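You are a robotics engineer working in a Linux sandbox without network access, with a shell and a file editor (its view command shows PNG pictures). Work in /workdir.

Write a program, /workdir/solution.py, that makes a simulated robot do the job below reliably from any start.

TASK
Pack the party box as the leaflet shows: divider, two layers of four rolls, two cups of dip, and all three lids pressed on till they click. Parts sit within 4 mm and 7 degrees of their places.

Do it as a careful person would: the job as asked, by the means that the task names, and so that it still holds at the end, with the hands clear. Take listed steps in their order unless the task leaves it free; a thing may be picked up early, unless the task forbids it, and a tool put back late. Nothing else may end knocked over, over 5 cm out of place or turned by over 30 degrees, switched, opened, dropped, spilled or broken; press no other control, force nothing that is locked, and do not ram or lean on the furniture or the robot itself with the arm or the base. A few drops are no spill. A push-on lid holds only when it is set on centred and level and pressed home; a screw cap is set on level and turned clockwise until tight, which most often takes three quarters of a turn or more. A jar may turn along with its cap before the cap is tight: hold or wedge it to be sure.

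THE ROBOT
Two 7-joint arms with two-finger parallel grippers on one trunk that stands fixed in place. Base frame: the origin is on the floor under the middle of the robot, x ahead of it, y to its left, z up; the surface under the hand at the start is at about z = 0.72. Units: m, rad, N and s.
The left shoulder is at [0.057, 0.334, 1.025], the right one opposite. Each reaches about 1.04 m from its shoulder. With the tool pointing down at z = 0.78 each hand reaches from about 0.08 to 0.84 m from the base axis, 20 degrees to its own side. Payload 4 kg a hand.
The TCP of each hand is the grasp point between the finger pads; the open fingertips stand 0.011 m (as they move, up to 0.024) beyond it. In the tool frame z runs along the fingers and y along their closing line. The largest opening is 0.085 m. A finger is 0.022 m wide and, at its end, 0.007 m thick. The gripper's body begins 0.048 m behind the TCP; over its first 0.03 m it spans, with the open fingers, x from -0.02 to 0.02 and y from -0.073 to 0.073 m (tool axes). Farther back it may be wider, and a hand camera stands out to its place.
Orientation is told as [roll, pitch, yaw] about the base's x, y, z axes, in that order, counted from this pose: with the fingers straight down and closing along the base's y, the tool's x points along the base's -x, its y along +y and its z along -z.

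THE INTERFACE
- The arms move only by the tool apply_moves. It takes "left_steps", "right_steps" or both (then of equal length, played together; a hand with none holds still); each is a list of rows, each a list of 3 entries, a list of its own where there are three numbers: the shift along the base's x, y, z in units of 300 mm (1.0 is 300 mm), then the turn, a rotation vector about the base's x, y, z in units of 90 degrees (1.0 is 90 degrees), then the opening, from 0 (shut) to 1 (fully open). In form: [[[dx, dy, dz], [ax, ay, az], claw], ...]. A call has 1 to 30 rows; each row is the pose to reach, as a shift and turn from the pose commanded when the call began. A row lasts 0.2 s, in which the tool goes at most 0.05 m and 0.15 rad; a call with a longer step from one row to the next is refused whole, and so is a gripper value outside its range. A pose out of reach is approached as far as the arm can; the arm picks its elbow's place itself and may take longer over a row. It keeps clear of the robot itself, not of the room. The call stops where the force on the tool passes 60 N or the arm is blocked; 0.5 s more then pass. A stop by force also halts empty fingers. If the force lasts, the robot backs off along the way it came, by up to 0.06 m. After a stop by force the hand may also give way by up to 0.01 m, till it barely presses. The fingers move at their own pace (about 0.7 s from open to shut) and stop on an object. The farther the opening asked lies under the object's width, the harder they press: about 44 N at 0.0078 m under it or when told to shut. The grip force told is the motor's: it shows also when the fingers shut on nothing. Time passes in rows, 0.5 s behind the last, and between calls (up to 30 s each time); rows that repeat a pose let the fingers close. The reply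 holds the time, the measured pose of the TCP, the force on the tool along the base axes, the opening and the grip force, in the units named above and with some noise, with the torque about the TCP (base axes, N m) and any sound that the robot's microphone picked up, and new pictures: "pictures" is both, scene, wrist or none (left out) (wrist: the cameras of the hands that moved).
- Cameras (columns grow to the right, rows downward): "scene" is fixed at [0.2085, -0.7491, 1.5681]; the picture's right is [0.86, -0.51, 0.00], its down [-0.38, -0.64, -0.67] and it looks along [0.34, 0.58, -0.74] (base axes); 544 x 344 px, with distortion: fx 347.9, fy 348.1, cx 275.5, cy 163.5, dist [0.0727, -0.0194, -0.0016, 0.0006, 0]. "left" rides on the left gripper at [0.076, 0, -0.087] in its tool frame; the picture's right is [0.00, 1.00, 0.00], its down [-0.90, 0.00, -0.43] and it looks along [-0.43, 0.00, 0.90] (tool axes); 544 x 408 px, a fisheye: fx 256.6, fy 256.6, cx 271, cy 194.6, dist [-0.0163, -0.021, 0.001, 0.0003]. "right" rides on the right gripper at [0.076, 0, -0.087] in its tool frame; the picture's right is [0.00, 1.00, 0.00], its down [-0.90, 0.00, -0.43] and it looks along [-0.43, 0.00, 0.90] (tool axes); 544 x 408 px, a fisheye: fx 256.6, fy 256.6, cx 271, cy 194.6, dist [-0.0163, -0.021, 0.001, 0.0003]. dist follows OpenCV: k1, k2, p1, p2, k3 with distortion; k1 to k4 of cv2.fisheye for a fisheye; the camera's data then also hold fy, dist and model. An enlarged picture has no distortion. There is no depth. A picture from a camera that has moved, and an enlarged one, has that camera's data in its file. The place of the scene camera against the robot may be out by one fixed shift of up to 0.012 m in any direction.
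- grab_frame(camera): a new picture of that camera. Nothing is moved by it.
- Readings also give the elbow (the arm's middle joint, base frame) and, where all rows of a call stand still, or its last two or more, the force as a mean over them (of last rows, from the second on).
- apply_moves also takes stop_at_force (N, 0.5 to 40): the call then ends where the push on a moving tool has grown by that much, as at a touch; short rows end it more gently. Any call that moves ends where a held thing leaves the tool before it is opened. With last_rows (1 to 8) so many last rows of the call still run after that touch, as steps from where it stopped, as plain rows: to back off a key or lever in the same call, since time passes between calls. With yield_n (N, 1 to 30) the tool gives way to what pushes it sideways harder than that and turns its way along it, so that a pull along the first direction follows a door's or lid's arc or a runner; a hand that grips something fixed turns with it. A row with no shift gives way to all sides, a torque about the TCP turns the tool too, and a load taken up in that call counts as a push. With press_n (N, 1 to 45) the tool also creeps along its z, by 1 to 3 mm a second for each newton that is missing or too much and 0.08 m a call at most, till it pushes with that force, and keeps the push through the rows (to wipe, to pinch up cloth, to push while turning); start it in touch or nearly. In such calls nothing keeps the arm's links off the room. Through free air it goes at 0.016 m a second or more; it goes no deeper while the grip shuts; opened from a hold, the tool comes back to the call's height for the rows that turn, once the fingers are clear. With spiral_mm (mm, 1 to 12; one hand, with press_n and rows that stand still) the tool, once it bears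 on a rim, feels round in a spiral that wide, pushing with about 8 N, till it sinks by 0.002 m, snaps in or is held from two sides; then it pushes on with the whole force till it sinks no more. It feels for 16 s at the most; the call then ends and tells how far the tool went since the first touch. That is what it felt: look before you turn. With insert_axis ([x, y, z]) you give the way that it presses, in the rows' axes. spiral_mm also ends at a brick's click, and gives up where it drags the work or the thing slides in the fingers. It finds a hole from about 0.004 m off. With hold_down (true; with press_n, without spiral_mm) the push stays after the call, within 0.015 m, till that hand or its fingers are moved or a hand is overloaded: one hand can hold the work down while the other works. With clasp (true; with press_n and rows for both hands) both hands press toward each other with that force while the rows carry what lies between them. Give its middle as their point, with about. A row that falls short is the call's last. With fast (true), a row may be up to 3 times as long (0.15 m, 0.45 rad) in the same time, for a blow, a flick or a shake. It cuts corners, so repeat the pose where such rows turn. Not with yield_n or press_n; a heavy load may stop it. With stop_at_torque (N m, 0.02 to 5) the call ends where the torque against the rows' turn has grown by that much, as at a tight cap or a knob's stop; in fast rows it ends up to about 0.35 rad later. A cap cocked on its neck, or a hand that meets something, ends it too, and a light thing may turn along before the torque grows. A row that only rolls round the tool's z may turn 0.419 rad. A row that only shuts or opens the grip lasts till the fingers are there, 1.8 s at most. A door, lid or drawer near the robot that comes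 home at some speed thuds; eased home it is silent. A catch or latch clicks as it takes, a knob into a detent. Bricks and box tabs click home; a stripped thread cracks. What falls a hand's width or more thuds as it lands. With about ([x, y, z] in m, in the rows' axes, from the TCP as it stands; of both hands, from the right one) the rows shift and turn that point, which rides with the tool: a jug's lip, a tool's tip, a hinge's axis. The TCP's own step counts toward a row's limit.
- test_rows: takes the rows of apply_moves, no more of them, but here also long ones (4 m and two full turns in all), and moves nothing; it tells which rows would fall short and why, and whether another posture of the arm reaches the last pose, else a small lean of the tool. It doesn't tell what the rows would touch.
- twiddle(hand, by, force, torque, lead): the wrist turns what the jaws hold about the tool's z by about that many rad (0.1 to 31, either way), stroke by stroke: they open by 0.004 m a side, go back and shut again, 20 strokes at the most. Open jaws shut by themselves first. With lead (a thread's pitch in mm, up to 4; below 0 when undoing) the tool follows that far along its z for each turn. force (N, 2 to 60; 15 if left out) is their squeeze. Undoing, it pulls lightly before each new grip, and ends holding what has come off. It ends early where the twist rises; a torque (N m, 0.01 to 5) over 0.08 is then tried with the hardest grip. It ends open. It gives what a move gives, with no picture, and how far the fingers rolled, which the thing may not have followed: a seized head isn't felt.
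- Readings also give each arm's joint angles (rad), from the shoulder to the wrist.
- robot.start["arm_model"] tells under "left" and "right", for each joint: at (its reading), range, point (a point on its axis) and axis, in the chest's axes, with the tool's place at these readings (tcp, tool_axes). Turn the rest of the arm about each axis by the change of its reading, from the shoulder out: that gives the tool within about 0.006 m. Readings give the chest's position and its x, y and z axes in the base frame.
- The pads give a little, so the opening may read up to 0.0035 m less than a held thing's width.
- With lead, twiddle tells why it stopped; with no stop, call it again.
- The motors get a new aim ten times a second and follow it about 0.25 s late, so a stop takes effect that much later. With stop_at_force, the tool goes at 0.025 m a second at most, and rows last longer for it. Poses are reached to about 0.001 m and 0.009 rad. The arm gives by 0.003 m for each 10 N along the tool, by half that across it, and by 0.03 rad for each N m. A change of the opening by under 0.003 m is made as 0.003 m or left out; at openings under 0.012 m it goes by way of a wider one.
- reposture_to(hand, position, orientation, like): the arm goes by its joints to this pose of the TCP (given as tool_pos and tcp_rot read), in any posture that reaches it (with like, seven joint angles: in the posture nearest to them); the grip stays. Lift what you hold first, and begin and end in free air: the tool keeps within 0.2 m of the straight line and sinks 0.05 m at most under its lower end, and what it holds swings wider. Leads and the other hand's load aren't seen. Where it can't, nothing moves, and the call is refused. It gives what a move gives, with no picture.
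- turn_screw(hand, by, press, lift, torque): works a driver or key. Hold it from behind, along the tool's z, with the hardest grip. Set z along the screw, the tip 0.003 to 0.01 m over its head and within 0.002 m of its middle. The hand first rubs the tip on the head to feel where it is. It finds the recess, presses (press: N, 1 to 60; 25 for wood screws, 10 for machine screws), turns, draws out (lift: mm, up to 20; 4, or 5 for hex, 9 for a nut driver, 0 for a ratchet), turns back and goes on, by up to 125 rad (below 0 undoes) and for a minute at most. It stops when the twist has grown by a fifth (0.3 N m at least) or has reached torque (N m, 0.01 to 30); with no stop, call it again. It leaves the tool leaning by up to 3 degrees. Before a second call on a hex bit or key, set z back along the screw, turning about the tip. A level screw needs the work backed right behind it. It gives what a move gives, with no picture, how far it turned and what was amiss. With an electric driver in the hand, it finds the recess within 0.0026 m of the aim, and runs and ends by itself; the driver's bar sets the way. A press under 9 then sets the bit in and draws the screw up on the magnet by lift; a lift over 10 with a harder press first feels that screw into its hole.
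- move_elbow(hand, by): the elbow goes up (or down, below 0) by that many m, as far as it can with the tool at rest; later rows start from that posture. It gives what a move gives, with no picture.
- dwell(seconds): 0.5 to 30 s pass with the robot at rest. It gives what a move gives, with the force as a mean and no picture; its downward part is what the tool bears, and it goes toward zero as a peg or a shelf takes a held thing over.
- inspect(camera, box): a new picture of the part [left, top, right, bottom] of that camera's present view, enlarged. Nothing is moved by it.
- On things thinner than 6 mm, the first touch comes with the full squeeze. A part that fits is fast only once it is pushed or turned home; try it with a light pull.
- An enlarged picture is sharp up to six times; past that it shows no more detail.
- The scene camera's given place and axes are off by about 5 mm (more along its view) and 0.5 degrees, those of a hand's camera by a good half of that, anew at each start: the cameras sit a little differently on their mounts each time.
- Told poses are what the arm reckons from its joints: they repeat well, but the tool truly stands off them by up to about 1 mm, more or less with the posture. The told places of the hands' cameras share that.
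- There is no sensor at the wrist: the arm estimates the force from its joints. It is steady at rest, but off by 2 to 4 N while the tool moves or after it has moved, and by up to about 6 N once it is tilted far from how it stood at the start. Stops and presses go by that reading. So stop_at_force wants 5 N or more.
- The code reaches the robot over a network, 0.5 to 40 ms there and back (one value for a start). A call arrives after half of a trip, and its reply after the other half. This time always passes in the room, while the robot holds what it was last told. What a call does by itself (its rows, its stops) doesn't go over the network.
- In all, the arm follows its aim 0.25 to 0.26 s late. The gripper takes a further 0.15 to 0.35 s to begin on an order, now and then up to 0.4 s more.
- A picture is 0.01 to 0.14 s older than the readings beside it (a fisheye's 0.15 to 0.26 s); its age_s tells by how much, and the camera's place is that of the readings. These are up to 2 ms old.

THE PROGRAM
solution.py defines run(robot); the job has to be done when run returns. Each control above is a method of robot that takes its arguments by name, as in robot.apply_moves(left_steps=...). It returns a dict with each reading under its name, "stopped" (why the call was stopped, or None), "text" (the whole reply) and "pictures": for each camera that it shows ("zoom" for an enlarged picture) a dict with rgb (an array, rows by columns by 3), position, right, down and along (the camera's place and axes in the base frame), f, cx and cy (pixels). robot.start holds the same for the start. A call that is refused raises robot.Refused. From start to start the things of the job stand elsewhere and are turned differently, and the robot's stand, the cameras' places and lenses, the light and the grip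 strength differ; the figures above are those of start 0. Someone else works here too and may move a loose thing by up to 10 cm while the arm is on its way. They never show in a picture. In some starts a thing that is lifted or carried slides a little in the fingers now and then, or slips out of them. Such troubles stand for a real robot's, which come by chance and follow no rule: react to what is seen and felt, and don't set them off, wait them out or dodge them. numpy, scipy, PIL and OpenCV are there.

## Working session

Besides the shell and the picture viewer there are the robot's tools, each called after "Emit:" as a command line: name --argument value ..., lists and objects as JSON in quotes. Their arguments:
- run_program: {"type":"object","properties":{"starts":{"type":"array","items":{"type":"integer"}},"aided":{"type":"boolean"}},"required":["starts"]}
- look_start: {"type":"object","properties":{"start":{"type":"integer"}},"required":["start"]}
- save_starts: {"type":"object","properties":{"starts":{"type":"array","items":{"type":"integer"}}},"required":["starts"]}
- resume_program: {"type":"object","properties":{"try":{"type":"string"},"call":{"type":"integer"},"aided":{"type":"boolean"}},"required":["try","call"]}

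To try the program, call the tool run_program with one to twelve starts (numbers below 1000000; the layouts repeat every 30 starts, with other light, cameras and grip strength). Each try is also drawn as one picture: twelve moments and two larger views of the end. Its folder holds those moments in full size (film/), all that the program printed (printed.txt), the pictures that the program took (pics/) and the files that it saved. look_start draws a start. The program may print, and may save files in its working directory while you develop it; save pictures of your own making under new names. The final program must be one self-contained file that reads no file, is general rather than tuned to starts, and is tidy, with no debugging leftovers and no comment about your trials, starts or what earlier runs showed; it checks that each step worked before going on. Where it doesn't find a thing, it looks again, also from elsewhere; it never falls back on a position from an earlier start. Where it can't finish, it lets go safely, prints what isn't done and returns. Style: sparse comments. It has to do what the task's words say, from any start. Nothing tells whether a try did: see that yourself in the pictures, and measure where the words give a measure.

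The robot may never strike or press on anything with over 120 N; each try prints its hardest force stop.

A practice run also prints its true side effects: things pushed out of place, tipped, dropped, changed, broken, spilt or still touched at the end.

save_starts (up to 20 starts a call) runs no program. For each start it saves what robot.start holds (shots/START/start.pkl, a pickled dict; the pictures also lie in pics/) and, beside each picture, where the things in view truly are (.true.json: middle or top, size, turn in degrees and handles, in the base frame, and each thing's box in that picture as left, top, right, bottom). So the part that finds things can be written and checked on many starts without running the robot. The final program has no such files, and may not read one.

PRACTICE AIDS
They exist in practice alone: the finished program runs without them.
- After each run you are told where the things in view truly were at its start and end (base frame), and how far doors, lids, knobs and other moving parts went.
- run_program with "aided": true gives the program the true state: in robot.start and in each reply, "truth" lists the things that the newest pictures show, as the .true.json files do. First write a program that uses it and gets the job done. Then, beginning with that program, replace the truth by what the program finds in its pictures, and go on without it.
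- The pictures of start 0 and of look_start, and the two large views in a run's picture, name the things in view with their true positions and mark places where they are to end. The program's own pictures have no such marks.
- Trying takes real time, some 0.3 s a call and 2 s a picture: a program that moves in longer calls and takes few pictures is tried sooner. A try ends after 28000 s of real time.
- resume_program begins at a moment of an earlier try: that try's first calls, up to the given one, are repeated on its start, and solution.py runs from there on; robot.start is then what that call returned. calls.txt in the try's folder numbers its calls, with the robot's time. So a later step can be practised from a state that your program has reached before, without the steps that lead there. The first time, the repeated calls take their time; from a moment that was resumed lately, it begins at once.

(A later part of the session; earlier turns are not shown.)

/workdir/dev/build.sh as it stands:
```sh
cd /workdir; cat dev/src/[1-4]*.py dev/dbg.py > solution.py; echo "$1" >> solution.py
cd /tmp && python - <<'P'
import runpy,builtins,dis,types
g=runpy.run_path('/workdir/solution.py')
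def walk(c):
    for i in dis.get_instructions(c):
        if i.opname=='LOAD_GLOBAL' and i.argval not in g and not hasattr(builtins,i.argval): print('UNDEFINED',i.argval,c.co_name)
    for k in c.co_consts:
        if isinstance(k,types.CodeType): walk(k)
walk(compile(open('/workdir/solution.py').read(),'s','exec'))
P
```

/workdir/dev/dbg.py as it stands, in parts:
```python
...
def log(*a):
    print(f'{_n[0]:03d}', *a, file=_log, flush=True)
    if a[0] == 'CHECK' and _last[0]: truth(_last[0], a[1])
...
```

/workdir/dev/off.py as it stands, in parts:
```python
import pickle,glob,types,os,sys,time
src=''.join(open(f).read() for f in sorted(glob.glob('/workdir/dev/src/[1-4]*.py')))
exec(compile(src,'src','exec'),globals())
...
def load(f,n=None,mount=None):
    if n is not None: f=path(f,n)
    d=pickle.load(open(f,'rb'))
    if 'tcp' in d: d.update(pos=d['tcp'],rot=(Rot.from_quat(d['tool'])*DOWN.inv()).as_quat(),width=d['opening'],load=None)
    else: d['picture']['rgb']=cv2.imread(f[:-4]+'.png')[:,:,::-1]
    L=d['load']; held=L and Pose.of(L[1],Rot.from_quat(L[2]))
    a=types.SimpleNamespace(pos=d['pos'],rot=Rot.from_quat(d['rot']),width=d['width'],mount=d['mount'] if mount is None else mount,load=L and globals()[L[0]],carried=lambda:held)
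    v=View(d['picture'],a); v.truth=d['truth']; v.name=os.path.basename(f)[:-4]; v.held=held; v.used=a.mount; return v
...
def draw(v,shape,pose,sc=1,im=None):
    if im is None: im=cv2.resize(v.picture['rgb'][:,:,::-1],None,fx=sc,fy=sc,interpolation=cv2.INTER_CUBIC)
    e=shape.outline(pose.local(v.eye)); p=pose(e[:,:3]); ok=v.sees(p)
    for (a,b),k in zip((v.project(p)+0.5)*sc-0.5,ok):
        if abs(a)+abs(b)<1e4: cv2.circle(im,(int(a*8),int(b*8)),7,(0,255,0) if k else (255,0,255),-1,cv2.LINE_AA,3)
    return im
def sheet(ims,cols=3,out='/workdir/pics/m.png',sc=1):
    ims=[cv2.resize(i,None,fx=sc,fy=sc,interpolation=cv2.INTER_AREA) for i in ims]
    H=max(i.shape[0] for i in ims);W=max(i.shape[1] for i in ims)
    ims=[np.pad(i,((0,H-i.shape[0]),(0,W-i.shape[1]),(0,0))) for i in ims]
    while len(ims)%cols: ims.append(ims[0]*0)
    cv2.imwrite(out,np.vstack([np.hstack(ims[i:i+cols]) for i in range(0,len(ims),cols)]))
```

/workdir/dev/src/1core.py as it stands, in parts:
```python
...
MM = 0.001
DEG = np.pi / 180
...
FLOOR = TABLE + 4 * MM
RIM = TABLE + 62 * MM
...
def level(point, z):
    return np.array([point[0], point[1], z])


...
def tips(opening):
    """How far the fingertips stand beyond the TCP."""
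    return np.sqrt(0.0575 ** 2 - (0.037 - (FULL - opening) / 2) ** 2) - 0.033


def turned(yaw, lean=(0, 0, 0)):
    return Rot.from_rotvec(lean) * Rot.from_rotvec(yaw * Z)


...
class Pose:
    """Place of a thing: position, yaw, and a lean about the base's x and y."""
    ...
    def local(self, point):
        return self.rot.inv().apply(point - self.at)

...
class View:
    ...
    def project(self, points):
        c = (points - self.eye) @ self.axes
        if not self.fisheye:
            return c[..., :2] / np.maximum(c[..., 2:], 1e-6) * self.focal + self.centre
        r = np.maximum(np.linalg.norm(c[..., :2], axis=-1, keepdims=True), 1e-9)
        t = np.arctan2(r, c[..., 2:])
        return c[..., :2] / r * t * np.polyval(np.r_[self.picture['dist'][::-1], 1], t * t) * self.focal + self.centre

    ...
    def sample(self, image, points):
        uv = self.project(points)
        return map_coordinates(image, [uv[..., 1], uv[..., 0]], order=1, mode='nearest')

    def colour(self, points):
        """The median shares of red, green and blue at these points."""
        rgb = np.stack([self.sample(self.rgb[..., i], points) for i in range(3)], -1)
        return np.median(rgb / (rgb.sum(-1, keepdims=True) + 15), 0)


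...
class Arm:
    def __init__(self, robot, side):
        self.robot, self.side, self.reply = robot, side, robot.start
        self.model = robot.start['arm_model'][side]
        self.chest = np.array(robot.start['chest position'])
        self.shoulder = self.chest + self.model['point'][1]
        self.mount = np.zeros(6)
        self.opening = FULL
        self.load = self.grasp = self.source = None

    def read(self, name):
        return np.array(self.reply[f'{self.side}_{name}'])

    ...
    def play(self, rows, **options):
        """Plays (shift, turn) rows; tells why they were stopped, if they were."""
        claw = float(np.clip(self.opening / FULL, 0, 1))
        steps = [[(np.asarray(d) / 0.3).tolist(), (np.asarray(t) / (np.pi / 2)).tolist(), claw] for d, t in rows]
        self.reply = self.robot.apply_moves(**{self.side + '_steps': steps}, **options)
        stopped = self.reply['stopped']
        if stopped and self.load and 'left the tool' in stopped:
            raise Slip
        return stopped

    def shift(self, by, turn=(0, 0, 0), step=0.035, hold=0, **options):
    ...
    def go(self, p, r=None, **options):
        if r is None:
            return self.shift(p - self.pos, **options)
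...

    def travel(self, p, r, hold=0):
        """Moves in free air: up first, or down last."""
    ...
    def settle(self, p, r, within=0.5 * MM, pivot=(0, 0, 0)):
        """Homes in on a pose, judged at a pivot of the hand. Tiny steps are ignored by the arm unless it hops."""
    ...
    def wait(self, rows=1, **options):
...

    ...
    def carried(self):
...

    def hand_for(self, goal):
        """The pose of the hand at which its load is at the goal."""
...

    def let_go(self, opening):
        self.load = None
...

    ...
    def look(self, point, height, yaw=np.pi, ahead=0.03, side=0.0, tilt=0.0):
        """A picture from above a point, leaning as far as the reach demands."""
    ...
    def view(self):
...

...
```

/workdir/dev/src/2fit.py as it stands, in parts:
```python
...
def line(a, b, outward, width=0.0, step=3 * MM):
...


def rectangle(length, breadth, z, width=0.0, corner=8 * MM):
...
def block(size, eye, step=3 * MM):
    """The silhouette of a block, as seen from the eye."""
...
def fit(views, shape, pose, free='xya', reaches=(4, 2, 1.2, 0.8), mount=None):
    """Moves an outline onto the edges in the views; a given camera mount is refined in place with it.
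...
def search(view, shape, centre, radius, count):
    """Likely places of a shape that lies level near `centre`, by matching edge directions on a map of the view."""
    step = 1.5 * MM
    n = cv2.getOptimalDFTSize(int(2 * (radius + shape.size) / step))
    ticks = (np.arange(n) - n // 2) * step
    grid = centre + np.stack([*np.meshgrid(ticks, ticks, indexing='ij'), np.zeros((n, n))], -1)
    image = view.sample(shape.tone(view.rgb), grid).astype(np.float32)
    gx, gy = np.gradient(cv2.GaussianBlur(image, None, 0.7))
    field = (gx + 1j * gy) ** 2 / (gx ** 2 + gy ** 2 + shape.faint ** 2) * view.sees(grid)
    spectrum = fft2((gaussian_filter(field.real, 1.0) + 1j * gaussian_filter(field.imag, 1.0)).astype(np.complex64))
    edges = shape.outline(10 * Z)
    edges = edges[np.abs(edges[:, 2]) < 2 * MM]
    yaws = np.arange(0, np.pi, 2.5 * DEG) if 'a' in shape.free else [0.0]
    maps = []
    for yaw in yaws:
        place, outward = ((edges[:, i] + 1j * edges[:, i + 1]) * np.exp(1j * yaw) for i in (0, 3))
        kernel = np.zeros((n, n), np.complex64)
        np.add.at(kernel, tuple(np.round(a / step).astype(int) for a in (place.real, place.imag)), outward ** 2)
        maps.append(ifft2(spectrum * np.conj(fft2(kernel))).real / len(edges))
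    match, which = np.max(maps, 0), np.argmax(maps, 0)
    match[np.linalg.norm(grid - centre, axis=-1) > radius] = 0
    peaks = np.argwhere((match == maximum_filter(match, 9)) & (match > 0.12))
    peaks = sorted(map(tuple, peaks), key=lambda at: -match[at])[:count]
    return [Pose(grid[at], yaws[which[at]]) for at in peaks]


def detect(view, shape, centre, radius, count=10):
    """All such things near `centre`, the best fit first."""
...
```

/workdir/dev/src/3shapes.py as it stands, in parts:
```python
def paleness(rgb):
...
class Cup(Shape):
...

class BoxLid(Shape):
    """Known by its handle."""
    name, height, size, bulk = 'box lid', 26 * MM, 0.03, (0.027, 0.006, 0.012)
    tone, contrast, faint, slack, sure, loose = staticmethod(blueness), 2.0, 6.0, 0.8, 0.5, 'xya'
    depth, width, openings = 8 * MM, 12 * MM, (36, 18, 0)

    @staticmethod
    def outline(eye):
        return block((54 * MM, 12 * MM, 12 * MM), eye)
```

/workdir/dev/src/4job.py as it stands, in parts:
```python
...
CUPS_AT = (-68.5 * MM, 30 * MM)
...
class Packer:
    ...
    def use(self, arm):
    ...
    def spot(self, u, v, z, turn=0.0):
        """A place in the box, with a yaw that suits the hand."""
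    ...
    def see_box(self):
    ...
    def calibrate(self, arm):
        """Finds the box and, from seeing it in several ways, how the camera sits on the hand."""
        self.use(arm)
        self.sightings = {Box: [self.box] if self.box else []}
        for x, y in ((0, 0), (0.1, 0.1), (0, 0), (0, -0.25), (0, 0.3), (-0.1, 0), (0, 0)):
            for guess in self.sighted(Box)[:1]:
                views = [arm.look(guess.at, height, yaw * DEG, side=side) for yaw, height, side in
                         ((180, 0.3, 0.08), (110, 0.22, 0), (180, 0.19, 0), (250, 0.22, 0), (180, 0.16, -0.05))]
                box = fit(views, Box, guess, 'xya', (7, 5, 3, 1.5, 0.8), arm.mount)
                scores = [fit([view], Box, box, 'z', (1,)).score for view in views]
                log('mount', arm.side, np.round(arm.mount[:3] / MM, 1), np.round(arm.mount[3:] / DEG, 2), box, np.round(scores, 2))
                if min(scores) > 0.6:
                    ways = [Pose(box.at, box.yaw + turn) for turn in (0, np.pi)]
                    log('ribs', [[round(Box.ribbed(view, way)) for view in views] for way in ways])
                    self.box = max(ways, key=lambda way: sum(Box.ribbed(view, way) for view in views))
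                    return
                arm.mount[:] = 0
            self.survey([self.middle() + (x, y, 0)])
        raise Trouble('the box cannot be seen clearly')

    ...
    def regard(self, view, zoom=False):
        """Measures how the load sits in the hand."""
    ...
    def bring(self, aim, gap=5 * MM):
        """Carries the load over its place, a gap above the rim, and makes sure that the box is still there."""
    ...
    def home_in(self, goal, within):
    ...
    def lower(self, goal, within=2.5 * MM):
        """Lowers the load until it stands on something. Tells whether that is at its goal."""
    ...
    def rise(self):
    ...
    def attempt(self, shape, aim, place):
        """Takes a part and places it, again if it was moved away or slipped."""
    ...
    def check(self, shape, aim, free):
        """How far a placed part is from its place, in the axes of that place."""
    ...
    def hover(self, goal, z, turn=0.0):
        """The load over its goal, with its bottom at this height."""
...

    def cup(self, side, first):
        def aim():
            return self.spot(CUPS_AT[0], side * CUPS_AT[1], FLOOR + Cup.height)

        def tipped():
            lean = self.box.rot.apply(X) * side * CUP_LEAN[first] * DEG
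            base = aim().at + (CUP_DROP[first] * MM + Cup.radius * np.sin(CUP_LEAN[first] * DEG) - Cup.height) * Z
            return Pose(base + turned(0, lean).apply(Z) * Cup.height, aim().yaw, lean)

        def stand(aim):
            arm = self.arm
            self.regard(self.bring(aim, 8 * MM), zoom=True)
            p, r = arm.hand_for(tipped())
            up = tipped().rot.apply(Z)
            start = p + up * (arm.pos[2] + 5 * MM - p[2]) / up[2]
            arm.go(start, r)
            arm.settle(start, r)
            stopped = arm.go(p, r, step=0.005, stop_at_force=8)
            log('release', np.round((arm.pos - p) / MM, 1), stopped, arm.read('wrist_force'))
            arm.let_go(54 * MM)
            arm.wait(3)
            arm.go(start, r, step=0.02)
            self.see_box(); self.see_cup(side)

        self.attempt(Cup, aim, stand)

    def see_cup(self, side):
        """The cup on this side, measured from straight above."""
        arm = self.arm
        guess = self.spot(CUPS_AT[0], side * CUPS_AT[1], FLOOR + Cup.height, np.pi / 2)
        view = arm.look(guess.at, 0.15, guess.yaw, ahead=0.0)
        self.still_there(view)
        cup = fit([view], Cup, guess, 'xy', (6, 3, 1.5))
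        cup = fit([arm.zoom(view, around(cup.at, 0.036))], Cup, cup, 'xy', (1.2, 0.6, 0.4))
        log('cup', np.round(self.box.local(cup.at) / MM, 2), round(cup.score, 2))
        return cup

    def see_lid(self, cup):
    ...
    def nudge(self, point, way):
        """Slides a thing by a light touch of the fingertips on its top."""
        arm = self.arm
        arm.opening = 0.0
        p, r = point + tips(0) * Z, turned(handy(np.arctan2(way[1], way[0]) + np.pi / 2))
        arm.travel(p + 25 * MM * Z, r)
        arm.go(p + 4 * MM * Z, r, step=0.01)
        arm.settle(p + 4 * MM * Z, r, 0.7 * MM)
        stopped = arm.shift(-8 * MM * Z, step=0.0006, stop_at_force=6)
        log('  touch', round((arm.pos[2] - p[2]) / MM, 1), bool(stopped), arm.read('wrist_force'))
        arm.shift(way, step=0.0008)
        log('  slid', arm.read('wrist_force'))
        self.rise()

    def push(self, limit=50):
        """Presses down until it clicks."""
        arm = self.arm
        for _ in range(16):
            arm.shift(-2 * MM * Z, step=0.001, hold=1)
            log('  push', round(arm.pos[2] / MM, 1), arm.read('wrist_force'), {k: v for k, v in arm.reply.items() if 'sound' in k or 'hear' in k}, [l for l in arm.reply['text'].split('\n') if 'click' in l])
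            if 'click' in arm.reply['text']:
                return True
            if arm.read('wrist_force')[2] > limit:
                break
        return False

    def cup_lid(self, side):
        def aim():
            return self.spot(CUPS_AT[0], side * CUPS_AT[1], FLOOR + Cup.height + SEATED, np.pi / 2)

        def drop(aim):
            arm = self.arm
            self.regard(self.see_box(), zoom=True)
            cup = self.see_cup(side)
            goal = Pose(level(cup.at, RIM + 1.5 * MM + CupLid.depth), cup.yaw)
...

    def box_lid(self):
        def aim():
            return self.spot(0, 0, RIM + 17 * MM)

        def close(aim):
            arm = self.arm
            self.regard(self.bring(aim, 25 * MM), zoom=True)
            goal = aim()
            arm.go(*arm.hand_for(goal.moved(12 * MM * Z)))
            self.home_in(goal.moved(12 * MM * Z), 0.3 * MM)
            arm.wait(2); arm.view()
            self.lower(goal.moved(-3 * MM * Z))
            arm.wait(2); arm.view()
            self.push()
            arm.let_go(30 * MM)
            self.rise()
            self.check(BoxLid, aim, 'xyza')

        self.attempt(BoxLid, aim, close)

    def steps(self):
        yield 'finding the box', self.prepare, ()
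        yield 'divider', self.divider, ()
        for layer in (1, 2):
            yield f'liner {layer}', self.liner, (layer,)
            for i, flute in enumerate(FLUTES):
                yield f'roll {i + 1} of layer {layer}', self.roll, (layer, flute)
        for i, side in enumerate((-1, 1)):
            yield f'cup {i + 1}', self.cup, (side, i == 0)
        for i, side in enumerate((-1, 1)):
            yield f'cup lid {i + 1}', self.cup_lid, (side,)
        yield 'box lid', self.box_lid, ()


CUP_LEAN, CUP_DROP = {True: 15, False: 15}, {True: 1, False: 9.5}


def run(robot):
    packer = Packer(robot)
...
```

View /workdir/pics/m.png

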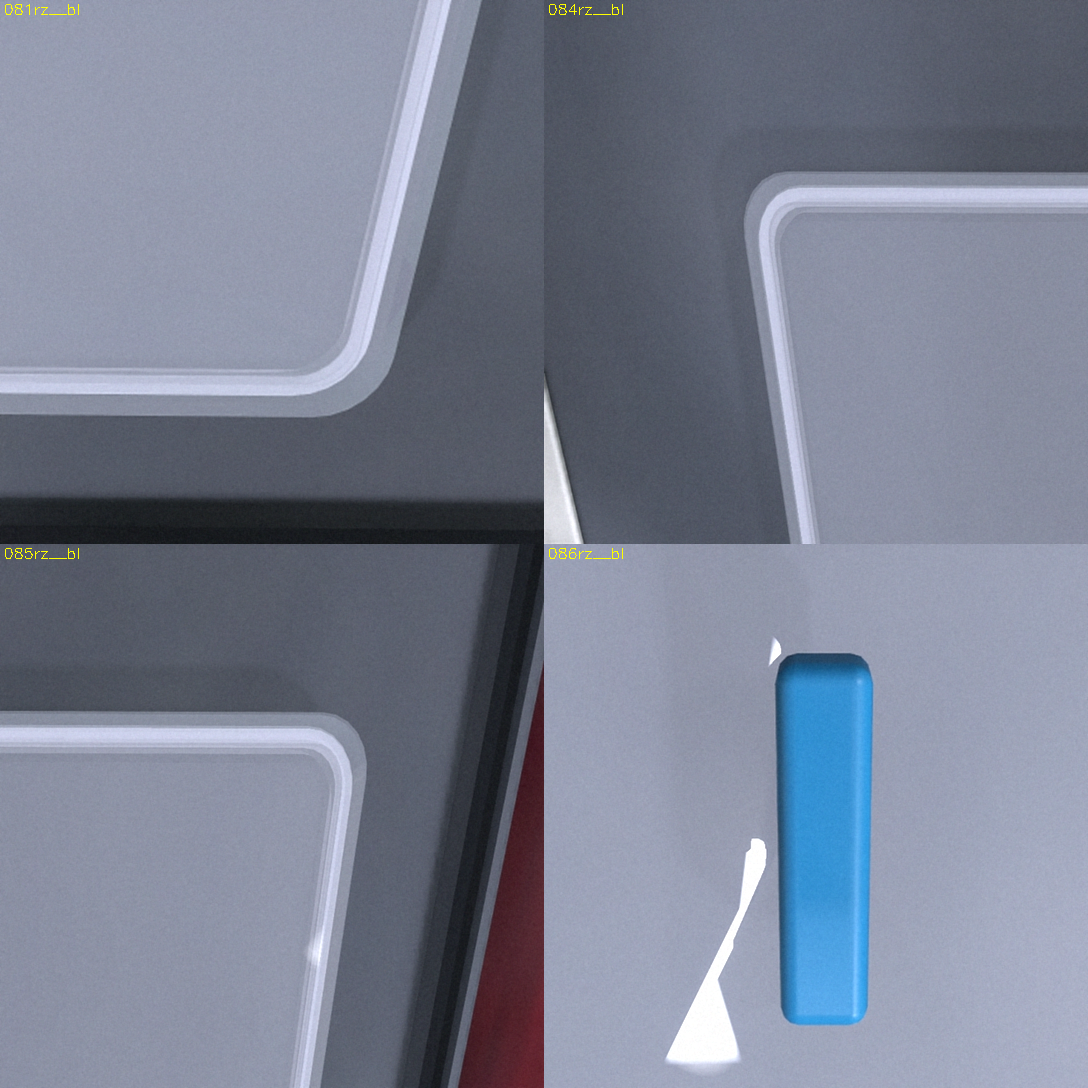

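```bash
cd /workdir; cat > /tmp/a.py <<'P'
exec(open('/workdir/dev/off.py').read())
vs=[load(28,n) for n in range(79,91)]
import matplotlib; matplotlib.use('Agg'); import matplotlib.pyplot as plt
fig,ax=plt.subplots(3,1,figsize=(12,11))
z=0.730
for k,(name,a,b,d) in enumerate([('far end y', (0.475,-0.48),(0.535,-0.48),(0,-1)),('side +x',(0.56,-0.47),(0.56,-0.46),(1,0)),('side -x',(0.45,-0.47),(0.45,-0.46),(-1,0))]):
    for v in vs:
        if 'z' not in v.name: continue
        t=np.linspace(0,1,30)[:,None]; base=np.c_[np.array(a)+t*(np.array(b)-a),np.full(30,z)]
        off=np.arange(0,20,0.05)*MM
        g=base[:,None]+off[None,:,None]*np.r_[d,0]
        uv=v.project(g); ok=((uv>2)&(uv<540)).all((1,2))
        if ok.sum()<2: continue
        pr=v.sample(paleness(v.rgb),g[ok]).mean(0)
        pos=(g[0]@np.r_[np.abs(d),0])*1e3
        ax[k].plot(pos,pr,label=f'{v.name} eye {np.round(v.eye,3)}')
    ax[k].legend(fontsize=7); ax[k].set_title(name); ax[k].grid()
plt.tight_layout(); plt.savefig('pics/m.png',dpi=90)
P
python /tmp/a.py; grep -h "box lid\|party box lid\|lid" shots/0/*/*.true.json | head; ls shots/0 shots/0/*; grep -o "[^;]*lid[^;]*" runs/028_start0/printed.txt | head
```

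```text
{"time_s": 0.0, "things": [{"name": "party box", "centre": [0.577, -0.145, 0.751], "size": [0.205, 0.125, 0.062], "yaw": -84.0, "tilt": 0, "foot_top_z": [0.72, 0.782], "box": [35, 148, 126, 234]}, {"name": "divider", "centre": [0.505, -0.537, 0.751], "size": [0.003, 0.118, 0.054], "yaw": -90.0, "tilt": 0, "foot_top_z": [0.724, 0.778], "box": [-5, 144, 11, 192]}, {"name": "fluted liner", "centre": [0.668, -0.345, 0.737], "size": [0.127, 0.114, 0.026], "yaw": -90.0, "tilt": 0, "foot_top_z": [0.724, 0.75], "box": [23, 199, 66, 245]}, {"name": "fried party roll", "centre": [0.667, 0.275, 0.734], "size": [0.084, 0.021, 0.02], "yaw": 0.0, "tilt": 0, "foot_top_z": [0.724, 0.744], "box": [274, 211, 285, 251]}, {"name": "fried party roll", "centre": [0.667, 0.22, 0.734], "size": [0.084, 0.021, 0.02], "yaw": 0.0, "tilt": 0, "foot_top_z": [0.724, 0.744], "box": [243, 211, 255, 251]}, {"name": "fried party roll", "centre": [0.667, 0.165, 0.734], "size": [0.084, 0.021, 0.02], "yaw": 0.0, "tilt": 0, "foot_top_z": [0.724, 0.744], "box": [212, 211, 227, 250]}, {"name": "fried party roll", "centre": [0.667, 0.11, 0.734], "size": [0.084, 0.021, 0.02], "yaw": 0.0, "tilt": 0, "foot_top_z": [0.724, 0.744], "box": [184, 210, 199, 249]}, {"name": "fluted liner", "centre": [0.668, -0.495, 0.737], "size": [0.127, 0.114, 0.026], "yaw": -90.0, "tilt": 0, "foot_top_z": [0.724, 0.75], "box": [5, 198, 36, 239]}, {"name": "fried party roll", "centre": [0.56, 0.275, 0.734], "size": [0.084, 0.021, 0.02], "yaw": 0.0, "tilt": 0, "foot_top_z": [0.724, 0.744], "box": [274, 153, 287, 200]}, {"name": "fried party roll", "centre": [0.56, 0.22, 0.734], "size": [0.084, 0.021, 0.02], "yaw": 0.0, "tilt": 0, "foot_top_z": [0.724, 0.744], "box": [240, 153, 253, 200]}, {"name": "fried party roll", "centre": [0.56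, 0.165, 0.734], "size": [0.084, 0.021, 0.02], "yaw": 0.0, "tilt": 0, "foot_top_z": [0.724, 0.744], "box": [206, 153, 222, 200]}, {"name": "fried party roll", "centre": [0.56, 0.11, 0.734], "size": [0.084, 0.021, 0.02], "yaw": 0.0, "tilt": 0, "foot_top_z": [0.724, 0.744], "box": [175, 154, 191, 200]}, {"name": "dip cup", "centre": [0.468, 0.269, 0.742], "size": [0.051, 0.051, 0.036], "yaw": -90.0, "tilt": 0, "foot_top_z": [0.724, 0.76], "box": [260, 107, 295, 141]}, {"name": "dip cup", "centre": [0.468, 0.196, 0.742], "size": [0.051, 0.051, 0.036], "yaw": -90.0, "tilt": 0, "foot_top_z": [0.724, 0.76], "box": [209, 106, 245, 142]}, {"name": "cup lid", "centre": [0.468, 0.123, 0.728], "size": [0.056, 0.056, 0.009], "yaw": -90.0, "tilt": 0, "foot_top_z": [0.724, 0.733], "box": [169, 104, 205, 142]}, {"name": "cup lid", "centre": [0.468, 0.05, 0.728], "size": [0.056, 0.056, 0.009], "yaw": -90.0, "tilt": 0, "foot_top_z": [0.724, 0.733], "box": [130, 108, 165, 145]}]}
{"time_s": 0.0, "things": [{"name": "party box", "centre": [0.577, -0.145, 0.751], "size": [0.205, 0.125, 0.062], "yaw": -84.0, "tilt": 0, "foot_top_z": [0.72, 0.782], "box": [163, 158, 297, 249]}, {"name": "divider", "centre": [0.505, -0.537, 0.751], "size": [0.003, 0.118, 0.054], "yaw": -90.0, "tilt": 0, "foot_top_z": [0.724, 0.778], "box": [42, 139, 74, 202]}, {"name": "fluted liner", "centre": [0.668, -0.345, 0.737], "size": [0.127, 0.114, 0.026], "yaw": -90.0, "tilt": 0, "foot_top_z": [0.724, 0.75], "box": [110, 211, 173, 266]}, {"name": "fried party roll", "centre": [0.667, 0.275, 0.734], "size": [0.084, 0.021, 0.02], "yaw": 0.0, "tilt": 0, "foot_top_z": [0.724, 0.744], "box": [421, 219, 438, 252]}, {"name": "fried party roll", "centre": [0.667, 0.22, 0.734], "size": [0.084, 0.021, 0.02], "yaw": 0.0, "tilt":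 0, "foot_top_z": [0.724, 0.744], "box": [402, 220, 419, 254]}, {"name": "fried party roll", "centre": [0.667, 0.165, 0.734], "size": [0.084, 0.021, 0.02], "yaw": 0.0, "tilt": 0, "foot_top_z": [0.724, 0.744], "box": [382, 221, 397, 248]}, {"name": "fried party roll", "centre": [0.667, 0.11, 0.734], "size": [0.084, 0.021, 0.02], "yaw": 0.0, "tilt": 0, "foot_top_z": [0.724, 0.744], "box": [361, 221, 373, 235]}, {"name": "fluted liner", "centre": [0.668, -0.495, 0.737], "size": [0.127, 0.114, 0.026], "yaw": -90.0, "tilt": 0, "foot_top_z": [0.724, 0.75], "box": [64, 209, 122, 261]}, {"name": "fried party roll", "centre": [0.56, 0.275, 0.734], "size": [0.084, 0.021, 0.02], "yaw": 0.0, "tilt": 0, "foot_top_z": [0.724, 0.744], "box": [435, 172, 451, 211]}, {"name": "fried party roll", "centre": [0.56, 0.22, 0.734], "size": [0.084, 0.021, 0.02], "yaw": 0.0, "tilt": 0, "foot_top_z": [0.724, 0.744], "box": [414, 171, 431, 211]}, {"name": "fried party roll", "centre": [0.56, 0.165, 0.734], "size": [0.084, 0.021, 0.02], "yaw": 0.0, "tilt": 0, "foot_top_z": [0.724, 0.744], "box": [392, 170, 409, 212]}, {"name": "fried party roll", "centre": [0.56, 0.11, 0.734], "size": [0.084, 0.021, 0.02], "yaw": 0.0, "tilt": 0, "foot_top_z": [0.724, 0.744], "box": [366, 169, 383, 213]}, {"name": "dip cup", "centre": [0.468, 0.269, 0.742], "size": [0.051, 0.051, 0.036], "yaw": -90.0, "tilt": 0, "foot_top_z": [0.724, 0.76], "box": [438, 134, 468, 166]}, {"name": "dip cup", "centre": [0.468, 0.196, 0.742], "size": [0.051, 0.051, 0.036], "yaw": -90.0, "tilt": 0, "foot_top_z": [0.724, 0.76], "box": [409, 131, 441, 164]}, {"name": "cup lid", "centre": [0.468, 0.123, 0.728], "size": [0.056, 0.056, 0.009], "yaw": -90.0, "tilt": 0, "foot_top_z": [0.724, 0.733], "box": [371, 123, 403, 158]}, {"name": "cup lid",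 "centre": [0.468, 0.05, 0.728], "size": [0.056, 0.056, 0.009], "yaw": -90.0, "tilt": 0, "foot_top_z": [0.724, 0.733], "box": [331, 121, 366, 156]}]}
{"time_s": 0.0, "things": [{"name": "party box", "centre": [0.577, -0.145, 0.751], "size": [0.205, 0.125, 0.062], "yaw": -84.0, "tilt": 0, "foot_top_z": [0.72, 0.782], "box": [242, 138, 314, 208]}, {"name": "divider", "centre": [0.505, -0.537, 0.751], "size": [0.003, 0.118, 0.054], "yaw": -90.0, "tilt": 0, "foot_top_z": [0.724, 0.778], "box": [315, 275, 359, 311]}, {"name": "fluted liner", "centre": [0.668, -0.345, 0.737], "size": [0.127, 0.114, 0.026], "yaw": -90.0, "tilt": 0, "foot_top_z": [0.724, 0.75], "box": [311, 183, 372, 236]}, {"name": "fried party roll", "centre": [0.667, 0.275, 0.734], "size": [0.084, 0.021, 0.02], "yaw": 0.0, "tilt": 0, "foot_top_z": [0.724, 0.744], "box": [232, 90, 251, 100]}, {"name": "fried party roll", "centre": [0.667, 0.22, 0.734], "size": [0.084, 0.021, 0.02], "yaw": 0.0, "tilt": 0, "foot_top_z": [0.724, 0.744], "box": [238, 97, 258, 108]}, {"name": "fried party roll", "centre": [0.667, 0.165, 0.734], "size": [0.084, 0.021, 0.02], "yaw": 0.0, "tilt": 0, "foot_top_z": [0.724, 0.744], "box": [245, 105, 266, 116]}, {"name": "fried party roll", "centre": [0.667, 0.11, 0.734], "size": [0.084, 0.021, 0.02], "yaw": 0.0, "tilt": 0, "foot_top_z": [0.724, 0.744], "box": [252, 113, 273, 125]}, {"name": "fluted liner", "centre": [0.668, -0.495, 0.737], "size": [0.127, 0.114, 0.026], "yaw": -90.0, "tilt": 0, "foot_top_z": [0.724, 0.75], "box": [343, 219, 412, 284]}, {"name": "fried party roll", "centre": [0.56, 0.275, 0.734], "size": [0.084, 0.021, 0.02], "yaw": 0.0, "tilt": 0, "foot_top_z": [0.724, 0.744], "box": [206, 99, 223, 110]}, {"name": "fried party roll", "centre": [0.56, 0.22, 0.734], "size":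 [0.084, 0.021, 0.02], "yaw": 0.0, "tilt": 0, "foot_top_z": [0.724, 0.744], "box": [212, 107, 233, 118]}, {"name": "fried party roll", "centre": [0.56, 0.165, 0.734], "size": [0.084, 0.021, 0.02], "yaw": 0.0, "tilt": 0, "foot_top_z": [0.724, 0.744], "box": [218, 115, 240, 126]}, {"name": "fried party roll", "centre": [0.56, 0.11, 0.734], "size": [0.084, 0.021, 0.02], "yaw": 0.0, "tilt": 0, "foot_top_z": [0.724, 0.744], "box": [224, 124, 247, 135]}, {"name": "dip cup", "centre": [0.468, 0.269, 0.742], "size": [0.051, 0.051, 0.036], "yaw": -90.0, "tilt": 0, "foot_top_z": [0.724, 0.76], "box": [186, 103, 201, 119]}, {"name": "dip cup", "centre": [0.468, 0.196, 0.742], "size": [0.051, 0.051, 0.036], "yaw": -90.0, "tilt": 0, "foot_top_z": [0.724, 0.76], "box": [193, 114, 208, 130]}, {"name": "cup lid", "centre": [0.468, 0.123, 0.728], "size": [0.056, 0.056, 0.009], "yaw": -90.0, "tilt": 0, "foot_top_z": [0.724, 0.733], "box": [202, 131, 218, 144]}, {"name": "cup lid", "centre": [0.468, 0.05, 0.728], "size": [0.056, 0.056, 0.009], "yaw": -90.0, "tilt": 0, "foot_top_z": [0.724, 0.733], "box": [210, 144, 228, 158]}]}
shots/0/start.pkl

shots/0:
pics
start.pkl

shots/0/pics:
000_left.json
000_left.png
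000_left.true.json
000_right.json
000_right.png
000_right.true.json
000_scene.json
000_scene.png
000_scene.true.jsonTraceback (most recent call last):
  File "/tmp/a.py", line 3, in <module>
    import matplotlib; matplotlib.use('Agg'); import matplotlib.pyplot as plt
    ^^^^^^^^^^^^^^^^^
ModuleNotFoundError: No module named 'matplotlib'
```

View /workdir/pics/m.png

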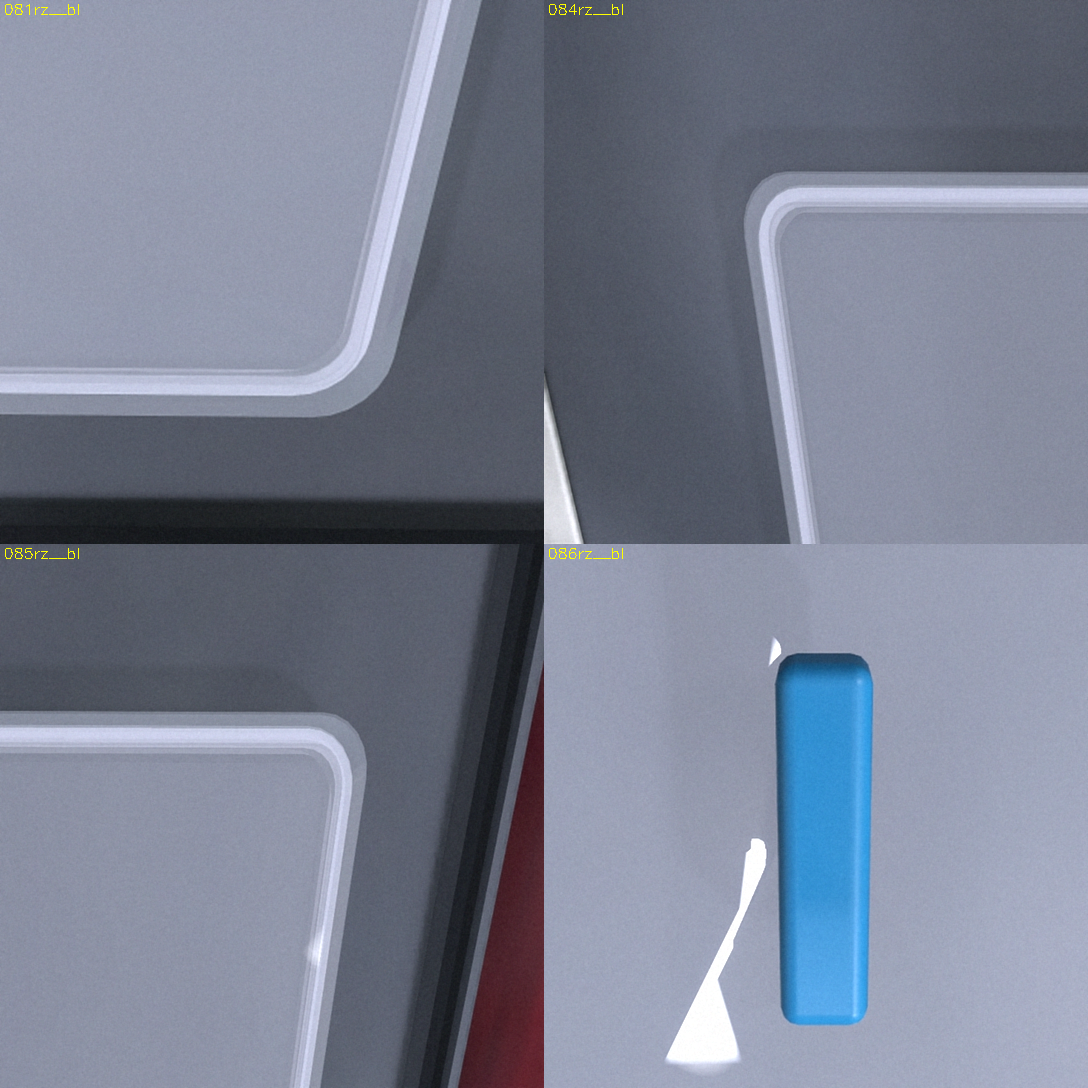

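```bash
cd /workdir; cat > /tmp/a.py <<'P'
exec(open('/workdir/dev/off.py').read())
from scipy.signal import find_peaks
vs=[load(28,n) for n in range(79,91)]
z=0.730
for k,(name,a,b,d) in enumerate([('end -y', (0.455,-0.476),(0.555,-0.476),(0,-1)),('side +x',(0.554,-0.48),(0.554,-0.46),(1,0)),('side -x',(0.456,-0.48),(0.456,-0.46),(-1,0))]):
    print(name)
    for v in vs:
        if 'z' not in v.name: continue
        t=np.linspace(0,1,30)[:,None]; base=np.c_[np.array(a)+t*(np.array(b)-a),np.full(30,z)]
        off=np.arange(0,24,0.05)*MM
        g=base[:,None]+off[None,:,None]*np.r_[d,0]
        uv=v.project(g); ok=((uv>2)&(uv<540)).all((1,2))
        if ok.sum()<2: continue
        pr=v.sample(paleness(v.rgb),g[ok]).mean(0); s=gaussian_filter1d(pr,2,order=1)*20
        pos=(g[0]@np.r_[np.abs(d),0])*1e3
        pk,_=find_peaks(np.abs(s),height=8)
        e=v.eye@np.r_[np.abs(d),0]
        print(' ',v.name,'tan %.3f'%((pos.mean()/1e3-e)/(v.eye[2]-z)),' '.join(f'{pos[i]:.2f}({s[i]:.0f})' for i in pk))
P
python /tmp/a.py
```

```text
end -y
  080rz__bl tan -0.510 -489.70(79) -490.10(-41) -490.70(136) -491.40(11) -492.10(-22) -492.45(49) -493.30(-211) -493.70(10) -494.85(-14) -496.70(-167)
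  081rz__bl tan -0.510 -488.65(-8) -489.50(64) -489.90(-35) -490.50(128) -491.20(11) -491.95(-27) -492.25(57) -493.05(-209) -494.55(-10) -496.45(-179) -499.30(11)
  084rz__bl tan -0.258 -489.75(-12) -490.50(-8) -490.85(69) -491.60(77) -492.20(59) -492.65(30) -493.45(-13) -493.95(-126) -495.85(-144) -496.25(10)
  085rz__bl tan -0.258 -489.50(-12) -490.60(71) -491.30(79) -491.60(-12) -491.90(63) -492.35(30) -493.10(-13) -493.65(-128) -495.55(-160) -496.20(9)
  088rz__bl tan -0.324 -489.50(-14) -490.05(45) -490.90(72) -491.35(-11) -491.75(55) -493.25(-140) -495.35(-118)
  089rz__bl tan -0.324 -489.50(-9) -490.00(55) -490.40(-17) -490.80(84) -491.25(-14) -491.75(53) -493.25(-133) -495.30(-134) -495.85(11)
side +x
  080rz__bl tan 0.163 565.25(-13) 567.15(75) 567.45(-24) 567.85(96) 569.15(16) 570.00(-147) 570.45(-71) 570.90(-60) 571.45(-153) 571.85(11) 576.05(8) 576.60(9)
  084rz__bl tan 0.317 566.40(55) 566.80(-13) 567.20(91) 567.60(-16) 567.95(56) 569.55(-150) 571.65(-122)
  088rz__bl tan 0.201 565.15(-11) 566.75(60) 567.50(63) 567.80(74) 569.25(9) 569.65(-130) 570.10(-52) 570.80(-48) 571.25(-106) 576.25(9)
side -x
  081rz__bl tan -0.468 443.30(79) 442.90(-45) 442.40(90) 441.20(35) 439.75(-193) 436.80(-166)
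  085rz__bl tan -0.315 443.05(9) 442.40(64) 441.90(-24) 441.55(82) 441.05(14) 440.55(87) 440.05(-50) 438.95(-160) 437.05(-145)
  089rz__bl tan -0.200 442.00(53) 441.40(39) 440.90(-30) 440.40(85) 439.60(-35) 438.75(-129) 437.50(-102)
```

```bash
cd /workdir; python - <<'P'
import re
def sub(f,a,b,cnt=1):
    s=open(f).read(); assert s.count(a)>=1,(f,a); open(f,'w').write(s.replace(a,b) if cnt==0 else s.replace(a,b,cnt))
f='dev/src/2fit.py'
sub(f,"""    grid = centre + np.stack([*np.meshgrid(ticks, ticks, indexing='ij'), np.zeros((n, n))], -1)
    image = view.sample(shape.tone(view.rgb), grid).astype(np.float32)
""","""    edges = shape.outline(10 * Z)
    plane = edges[:, 2].max()
    edges = edges[edges[:, 2] > plane - 2 * MM]
    grid = centre + np.stack([*np.meshgrid(ticks, ticks, indexing='ij'), np.full((n, n), plane)], -1)
    image = view.sample(shape.tone(view.rgb), grid).astype(np.float32)
""")
sub(f,"""    edges = shape.outline(10 * Z)
    edges = edges[np.abs(edges[:, 2]) < 2 * MM]
""","")
sub(f,"Pose(grid[at], yaws[which[at]])","Pose(grid[at] - plane * Z, yaws[which[at]])")
f='dev/src/3shapes.py'
s=open(f).read(); i=s.index('class BoxLid')
s=s[:i]+'''class BoxLid(Shape):
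    """Its top is that of its blue handle."""
    name, height, size, bulk = 'box lid', 26.5 * MM, 0.125, (0.027, 0.006, 0.017)
    contrast, spacing = 1.2, 0.11
    depth, width, openings = 10 * MM, 12 * MM, (36, 18, 0)

    @staticmethod
    def outline(eye):
        return rectangle(210.4 * MM, 130.4 * MM, -25 * MM, 2.4 * MM, 12 * MM)

    @staticmethod
    def tinted(view, pose):
        red, _, blue = view.colour(pose(line(-20 * MM * X, 20 * MM * X, Y)[:, :3]))
        return blue > 1.6 * red
'''
open(f,'w').write(s)
P
cat > /tmp/a.py <<'P'
exec(open('/workdir/dev/off.py').read())
vs=[load(28,n) for n in range(79,91)]
W=[vs[0],vs[4],vs[8]]
for v in W:
    t=time.time(); r=detect(v,BoxLid,np.array([.5,-.35,FLOOR+BoxLid.height]),0.2); print(r,time.time()-t)
    print('  ',fit([v],BoxLid,r[0],'xyza'),fit([v],BoxLid,r[0],'xyzarp'))
p=fit(W,BoxLid,r[0],'xyza'); print(p)
for L,B in ((209.4,129.4),(210.4,130.4),(211.4,131.4),(210.4,129.4),(209.4,130.4)):
    class T(BoxLid):
        @staticmethod
        def outline(eye): return rectangle(L*MM,B*MM,-25*MM,2.4*MM,12*MM)
    q=fit(W[:2],T,p,'xyza'); print(L,B,q,np.sqrt(np.mean(np.minimum(q.misses**2,1))))
class H(Shape):
    tone=staticmethod(blueness)
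    @staticmethod
    def outline(eye): return block((54*MM,12*MM,16*MM),eye)
print(fit([vs[3],vs[7],vs[11]],H,p,'xyza'))
sheet([draw(v,H,p) for v in (vs[3],vs[7])],2)
P
python /tmp/a.py
```

```text
[[504.95 -388.93 750.50 a89.91 s0.69]] 0.9467298984527588
   [504.93 -388.45 751.56 a89.80 s0.95] [505.08 -388.12 751.55 a89.80 l-0.2,0.2 s0.95]
[[504.36 -388.74 750.50 a89.88 s0.65]] 0.7595324516296387
   [504.72 -388.32 752.00 a89.76 s1.00] [504.93 -388.58 752.03 a89.76 l0.3,0.2 s1.00]
[[504.72 -388.43 750.50 a89.82 s0.82]] 0.7446413040161133
   [504.73 -387.97 751.69 a89.82 s0.98] [504.92 -387.97 751.71 a89.82 l0.0,0.3 s0.98]
[504.80 -388.36 751.63 a89.78 s0.96]
209.4 129.4 [504.97 -388.52 752.80 a89.71 s0.92] 0.468735124476116
210.4 130.4 [504.83 -388.44 751.65 a89.76 s0.97] 0.33757808717613397
211.4 131.4 [504.72 -388.37 750.41 a89.77 s0.97] 0.31997457302680254
210.4 129.4 [504.98 -388.04 752.78 a89.72 s0.80] 0.5653084975965165
209.4 130.4 [504.80 -388.59 752.22 a89.80 s0.94] 0.44669135969721185
[504.67 -388.51 754.73 a88.92 s0.41]
```

View /workdir/pics/m.png

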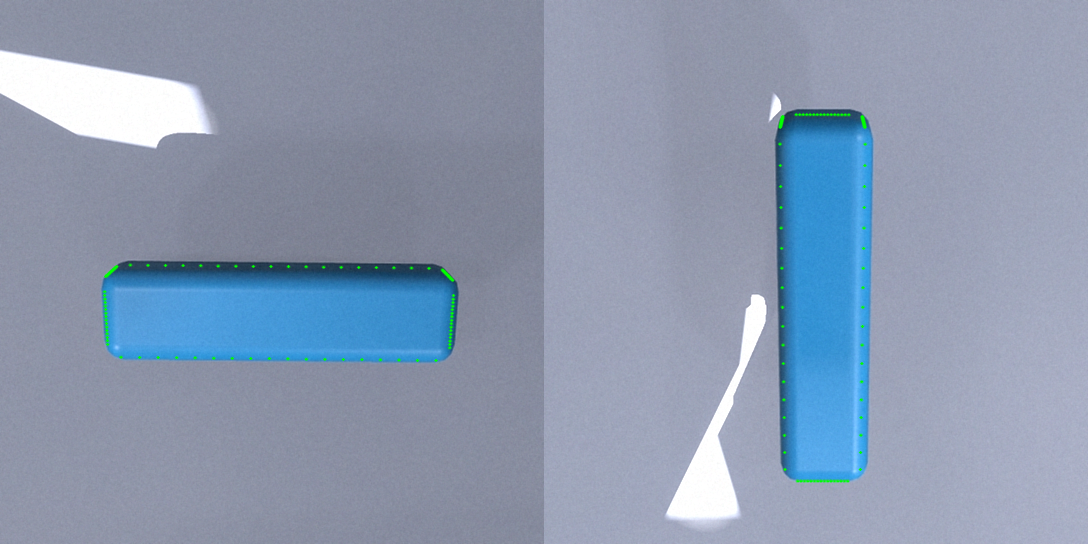

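```bash
cd /workdir; cat > /tmp/a.py <<'P'
exec(open('/workdir/dev/off.py').read())
vs=[load(28,n) for n in range(79,91)]
p=Pose((.5048,-.3884,.752),89.8*DEG)
for L,B in ((54,12),(54,13),(55,14),(56,14),(54,14),(55,13)):
  for h in (14,18,20):
    class H(Shape):
        tone=staticmethod(blueness)
        @staticmethod
        def outline(eye): return block((L*MM,B*MM,h*MM),eye)
    q=fit([vs[3],vs[7],vs[11]],H,p,'xyza'); print(L,B,h,q,round(np.sqrt(np.mean(np.minimum(q.misses**2,4))),2))
P
python /tmp/a.py; grep -n "class BoxLid" -A16 dev/src/3shapes.py
```

```text
54 12 14 [504.55 -388.78 752.57 a89.34 s0.46] 1.4
54 12 18 [504.53 -388.80 752.53 a89.34 s0.45] 1.42
54 12 20 [504.36 -388.75 752.54 a89.60 s0.49] 1.28
54 13 14 [504.46 -388.41 755.43 a89.90 s0.70] 0.94
54 13 18 [504.80 -388.80 752.46 a89.83 s0.53] 1.16
54 13 20 [504.64 -388.73 752.55 a89.89 s0.55] 1.15
55 14 14 [504.67 -388.46 750.66 a90.01 s0.64] 1.14
55 14 18 [504.67 -388.32 750.47 a89.92 s0.56] 1.21
55 14 20 [504.67 -388.32 750.46 a89.90 s0.51] 1.24
56 14 14 [504.66 -388.19 748.76 a89.78 s0.72] 0.94
56 14 18 [504.68 -388.23 748.70 a89.67 s0.64] 1.12
56 14 20 [504.68 -388.23 748.68 a89.64 s0.63] 1.11
54 14 14 [504.75 -388.74 752.43 a90.56 s0.53] 1.33
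54 14 18 [504.60 -388.80 752.46 a90.46 s0.55] 1.27
54 14 20 [504.58 -388.74 752.46 a90.51 s0.53] 1.3
55 13 14 [504.57 -388.52 750.84 a90.86 s0.61] 1.16
55 13 18 [504.65 -388.39 750.82 a90.34 s0.61] 1.07
55 13 20 [504.53 -388.41 750.79 a90.57 s0.56] 1.13
156:class BoxLid(Shape):
157-    """Its top is that of its blue handle."""
158-    name, height, size, bulk = 'box lid', 26.5 * MM, 0.125, (0.027, 0.006, 0.017)
159-    contrast, spacing = 1.2, 0.11
160-    depth, width, openings = 10 * MM, 12 * MM, (36, 18, 0)
161-
162-    @staticmethod
163-    def outline(eye):
164-        return rectangle(210.4 * MM, 130.4 * MM, -25 * MM, 2.4 * MM, 12 * MM)
165-
166-    @staticmethod
167-    def tinted(view, pose):
168-        red, _, blue = view.colour(pose(line(-20 * MM * X, 20 * MM * X, Y)[:, :3]))
169-        return blue > 1.6 * red
```

```bash
cd /workdir; cat > /tmp/e.py <<'P'
def sub(f,a,b):
    s=open(f).read(); assert s.count(a)==1,(f,a,s.count(a)); open(f,'w').write(s.replace(a,b))
def between(f,a,b,new):
    s=open(f).read(); i=s.index(a); j=s.index(b,i+1) if b else len(s); open(f,'w').write(s[:i]+new+s[j:])
C,F,S,J=['/workdir/dev/src/'+n for n in ('1core.py','2fit.py','3shapes.py','4job.py')]
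P
python - <<'P'
exec(open('/tmp/e.py').read())
sub(S,"'box lid', 26.5 * MM, 0.125, (0.027, 0.006, 0.017)","'box lid', 25 * MM, 0.125, (0.028, 0.007, 0.016)")
sub(S,"10 * MM, 12 * MM, (36, 18, 0)","10 * MM, 14 * MM, (36, 18, 0)")
sub(S,"rectangle(210.4 * MM, 130.4 * MM, -25 * MM,","rectangle(211 * MM, 131 * MM, -23.3 * MM,")
sub(C,"""        self.load = self.grasp = self.source = None
""","""        self.load = self.grasp = self.source = None
        self.clicks = 0
""")
sub(C,"""        stopped = self.reply['stopped']
""","""        stopped = self.reply['stopped']
        self.clicks += any(word in str(self.reply.get('heard')) for word in ('snap', 'click'))
        log('HEARD', self.reply['heard']) if self.reply.get('heard') else None
""")
sub(J,"""                views = [arm.look(guess.at, height, yaw * DEG, side=side) for yaw, height, side in
                         ((180, 0.3, 0.08), (110, 0.22, 0), (180, 0.19, 0), (250, 0.22, 0), (180, 0.16, -0.05))]
""","""                views = [arm.look(guess.at, height, yaw * DEG, side=side) for yaw, height, side in
                         ((180, 0.3, 0), (110, 0.22, 0), (180, 0.2, 0.1), (180, 0.2, -0.1), (250, 0.22, 0), (180, 0.16, 0))]
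""")
between(J,"    def cup(self, side, first):","    def see_cup",'''    def cup(self, side):
        def aim():
            return self.spot(CUPS_AT[0], side * CUPS_AT[1], FLOOR + Cup.height, np.pi / 2)

        def stand(aim):
            """The fingers do not fit beside it in the box, so they let go just over the rim."""
            arm = self.arm
            self.regard(self.bring(aim, 8 * MM), zoom=True)
            p, r = arm.hand_for(aim())
            low = min(r.apply([s * 11 * MM, 0, -tips(Cup.width)])[2] for s in (-1, 1))
            p[2] = RIM + 1.2 * MM - low
            arm.settle(level(p, arm.pos[2]), r)
            stopped = arm.go(p, r, step=0.005, stop_at_force=8)
            arm.settle(p, r, 0.4 * MM)
            log('release', np.round(self.box.local(arm.carried().at - Cup.height * arm.carried().rot.apply(Z)) / MM, 1), np.round(arm.carried().lean / DEG, 1), stopped)
            arm.let_go(55 * MM)
            arm.wait(2)
            self.rise()
            self.see_box(); self.see_cup(side)

        self.attempt(Cup, aim, stand)

''')
between(J,"    def push(self","    def cup_lid",'''    def push(self, point, yaw):
        """Presses on a lid until it clicks, and tells whether it did."""
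        arm = self.arm
        arm.opening, clicks = 0.0, arm.clicks
        arm.travel(point + (tips(0) + 2 * MM) * Z, turned(yaw))
        for _ in range(20):
            arm.shift(-2.5 * MM * Z, step=0.0013, hold=1)
            if arm.clicks > clicks or arm.read('wrist_force')[2] > 48:
                break
        log('  push', round((arm.pos[2] - tips(0)) / MM, 1), arm.read('wrist_force'), arm.clicks > clicks)
        self.rise()
        return arm.clicks > clicks

''')
sub(J,"""        arm.opening = 0.0
        arm.travel(lid.at + (tips(0) + 2 * MM) * Z, turned(cup.yaw))
        self.push()
        self.rise()
        self.see_lid(cup)
""","""        self.push(lid.at, cup.yaw)
        self.see_lid(cup)
""")
between(J,"    def box_lid(self):","    def steps",'''    def box_lid(self):
        def aim():
            return self.spot(0, 0, RIM + BoxLid.height - 4.8 * MM)

        def close(aim):
            arm = self.arm
            self.regard(self.bring(aim, 25 * MM))
            arm.go(*arm.hand_for(self.hover(aim(), RIM + 3 * MM)))
            self.home_in(self.hover(aim(), RIM + 3 * MM), 0.3 * MM)
            arm.wait(2); arm.view()
            self.lower(aim())
            arm.wait(2); arm.view()
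            arm.let_go(30 * MM)
            self.rise()
            lid = self.check(BoxLid, aim, 'xyzarp')
            self.push(lid.at, lid.yaw)
            self.check(BoxLid, aim, 'xyzarp')

        self.attempt(BoxLid, aim, close)

''')
sub(J,"self.cup, (side, i == 0)","self.cup, (side,)")
sub(J,"""CUP_LEAN, CUP_DROP = {True: 15, False: 15}, {True: 1, False: 9.5}


""","")
P
bash dev/build.sh ""
```

```text
(no output)
```

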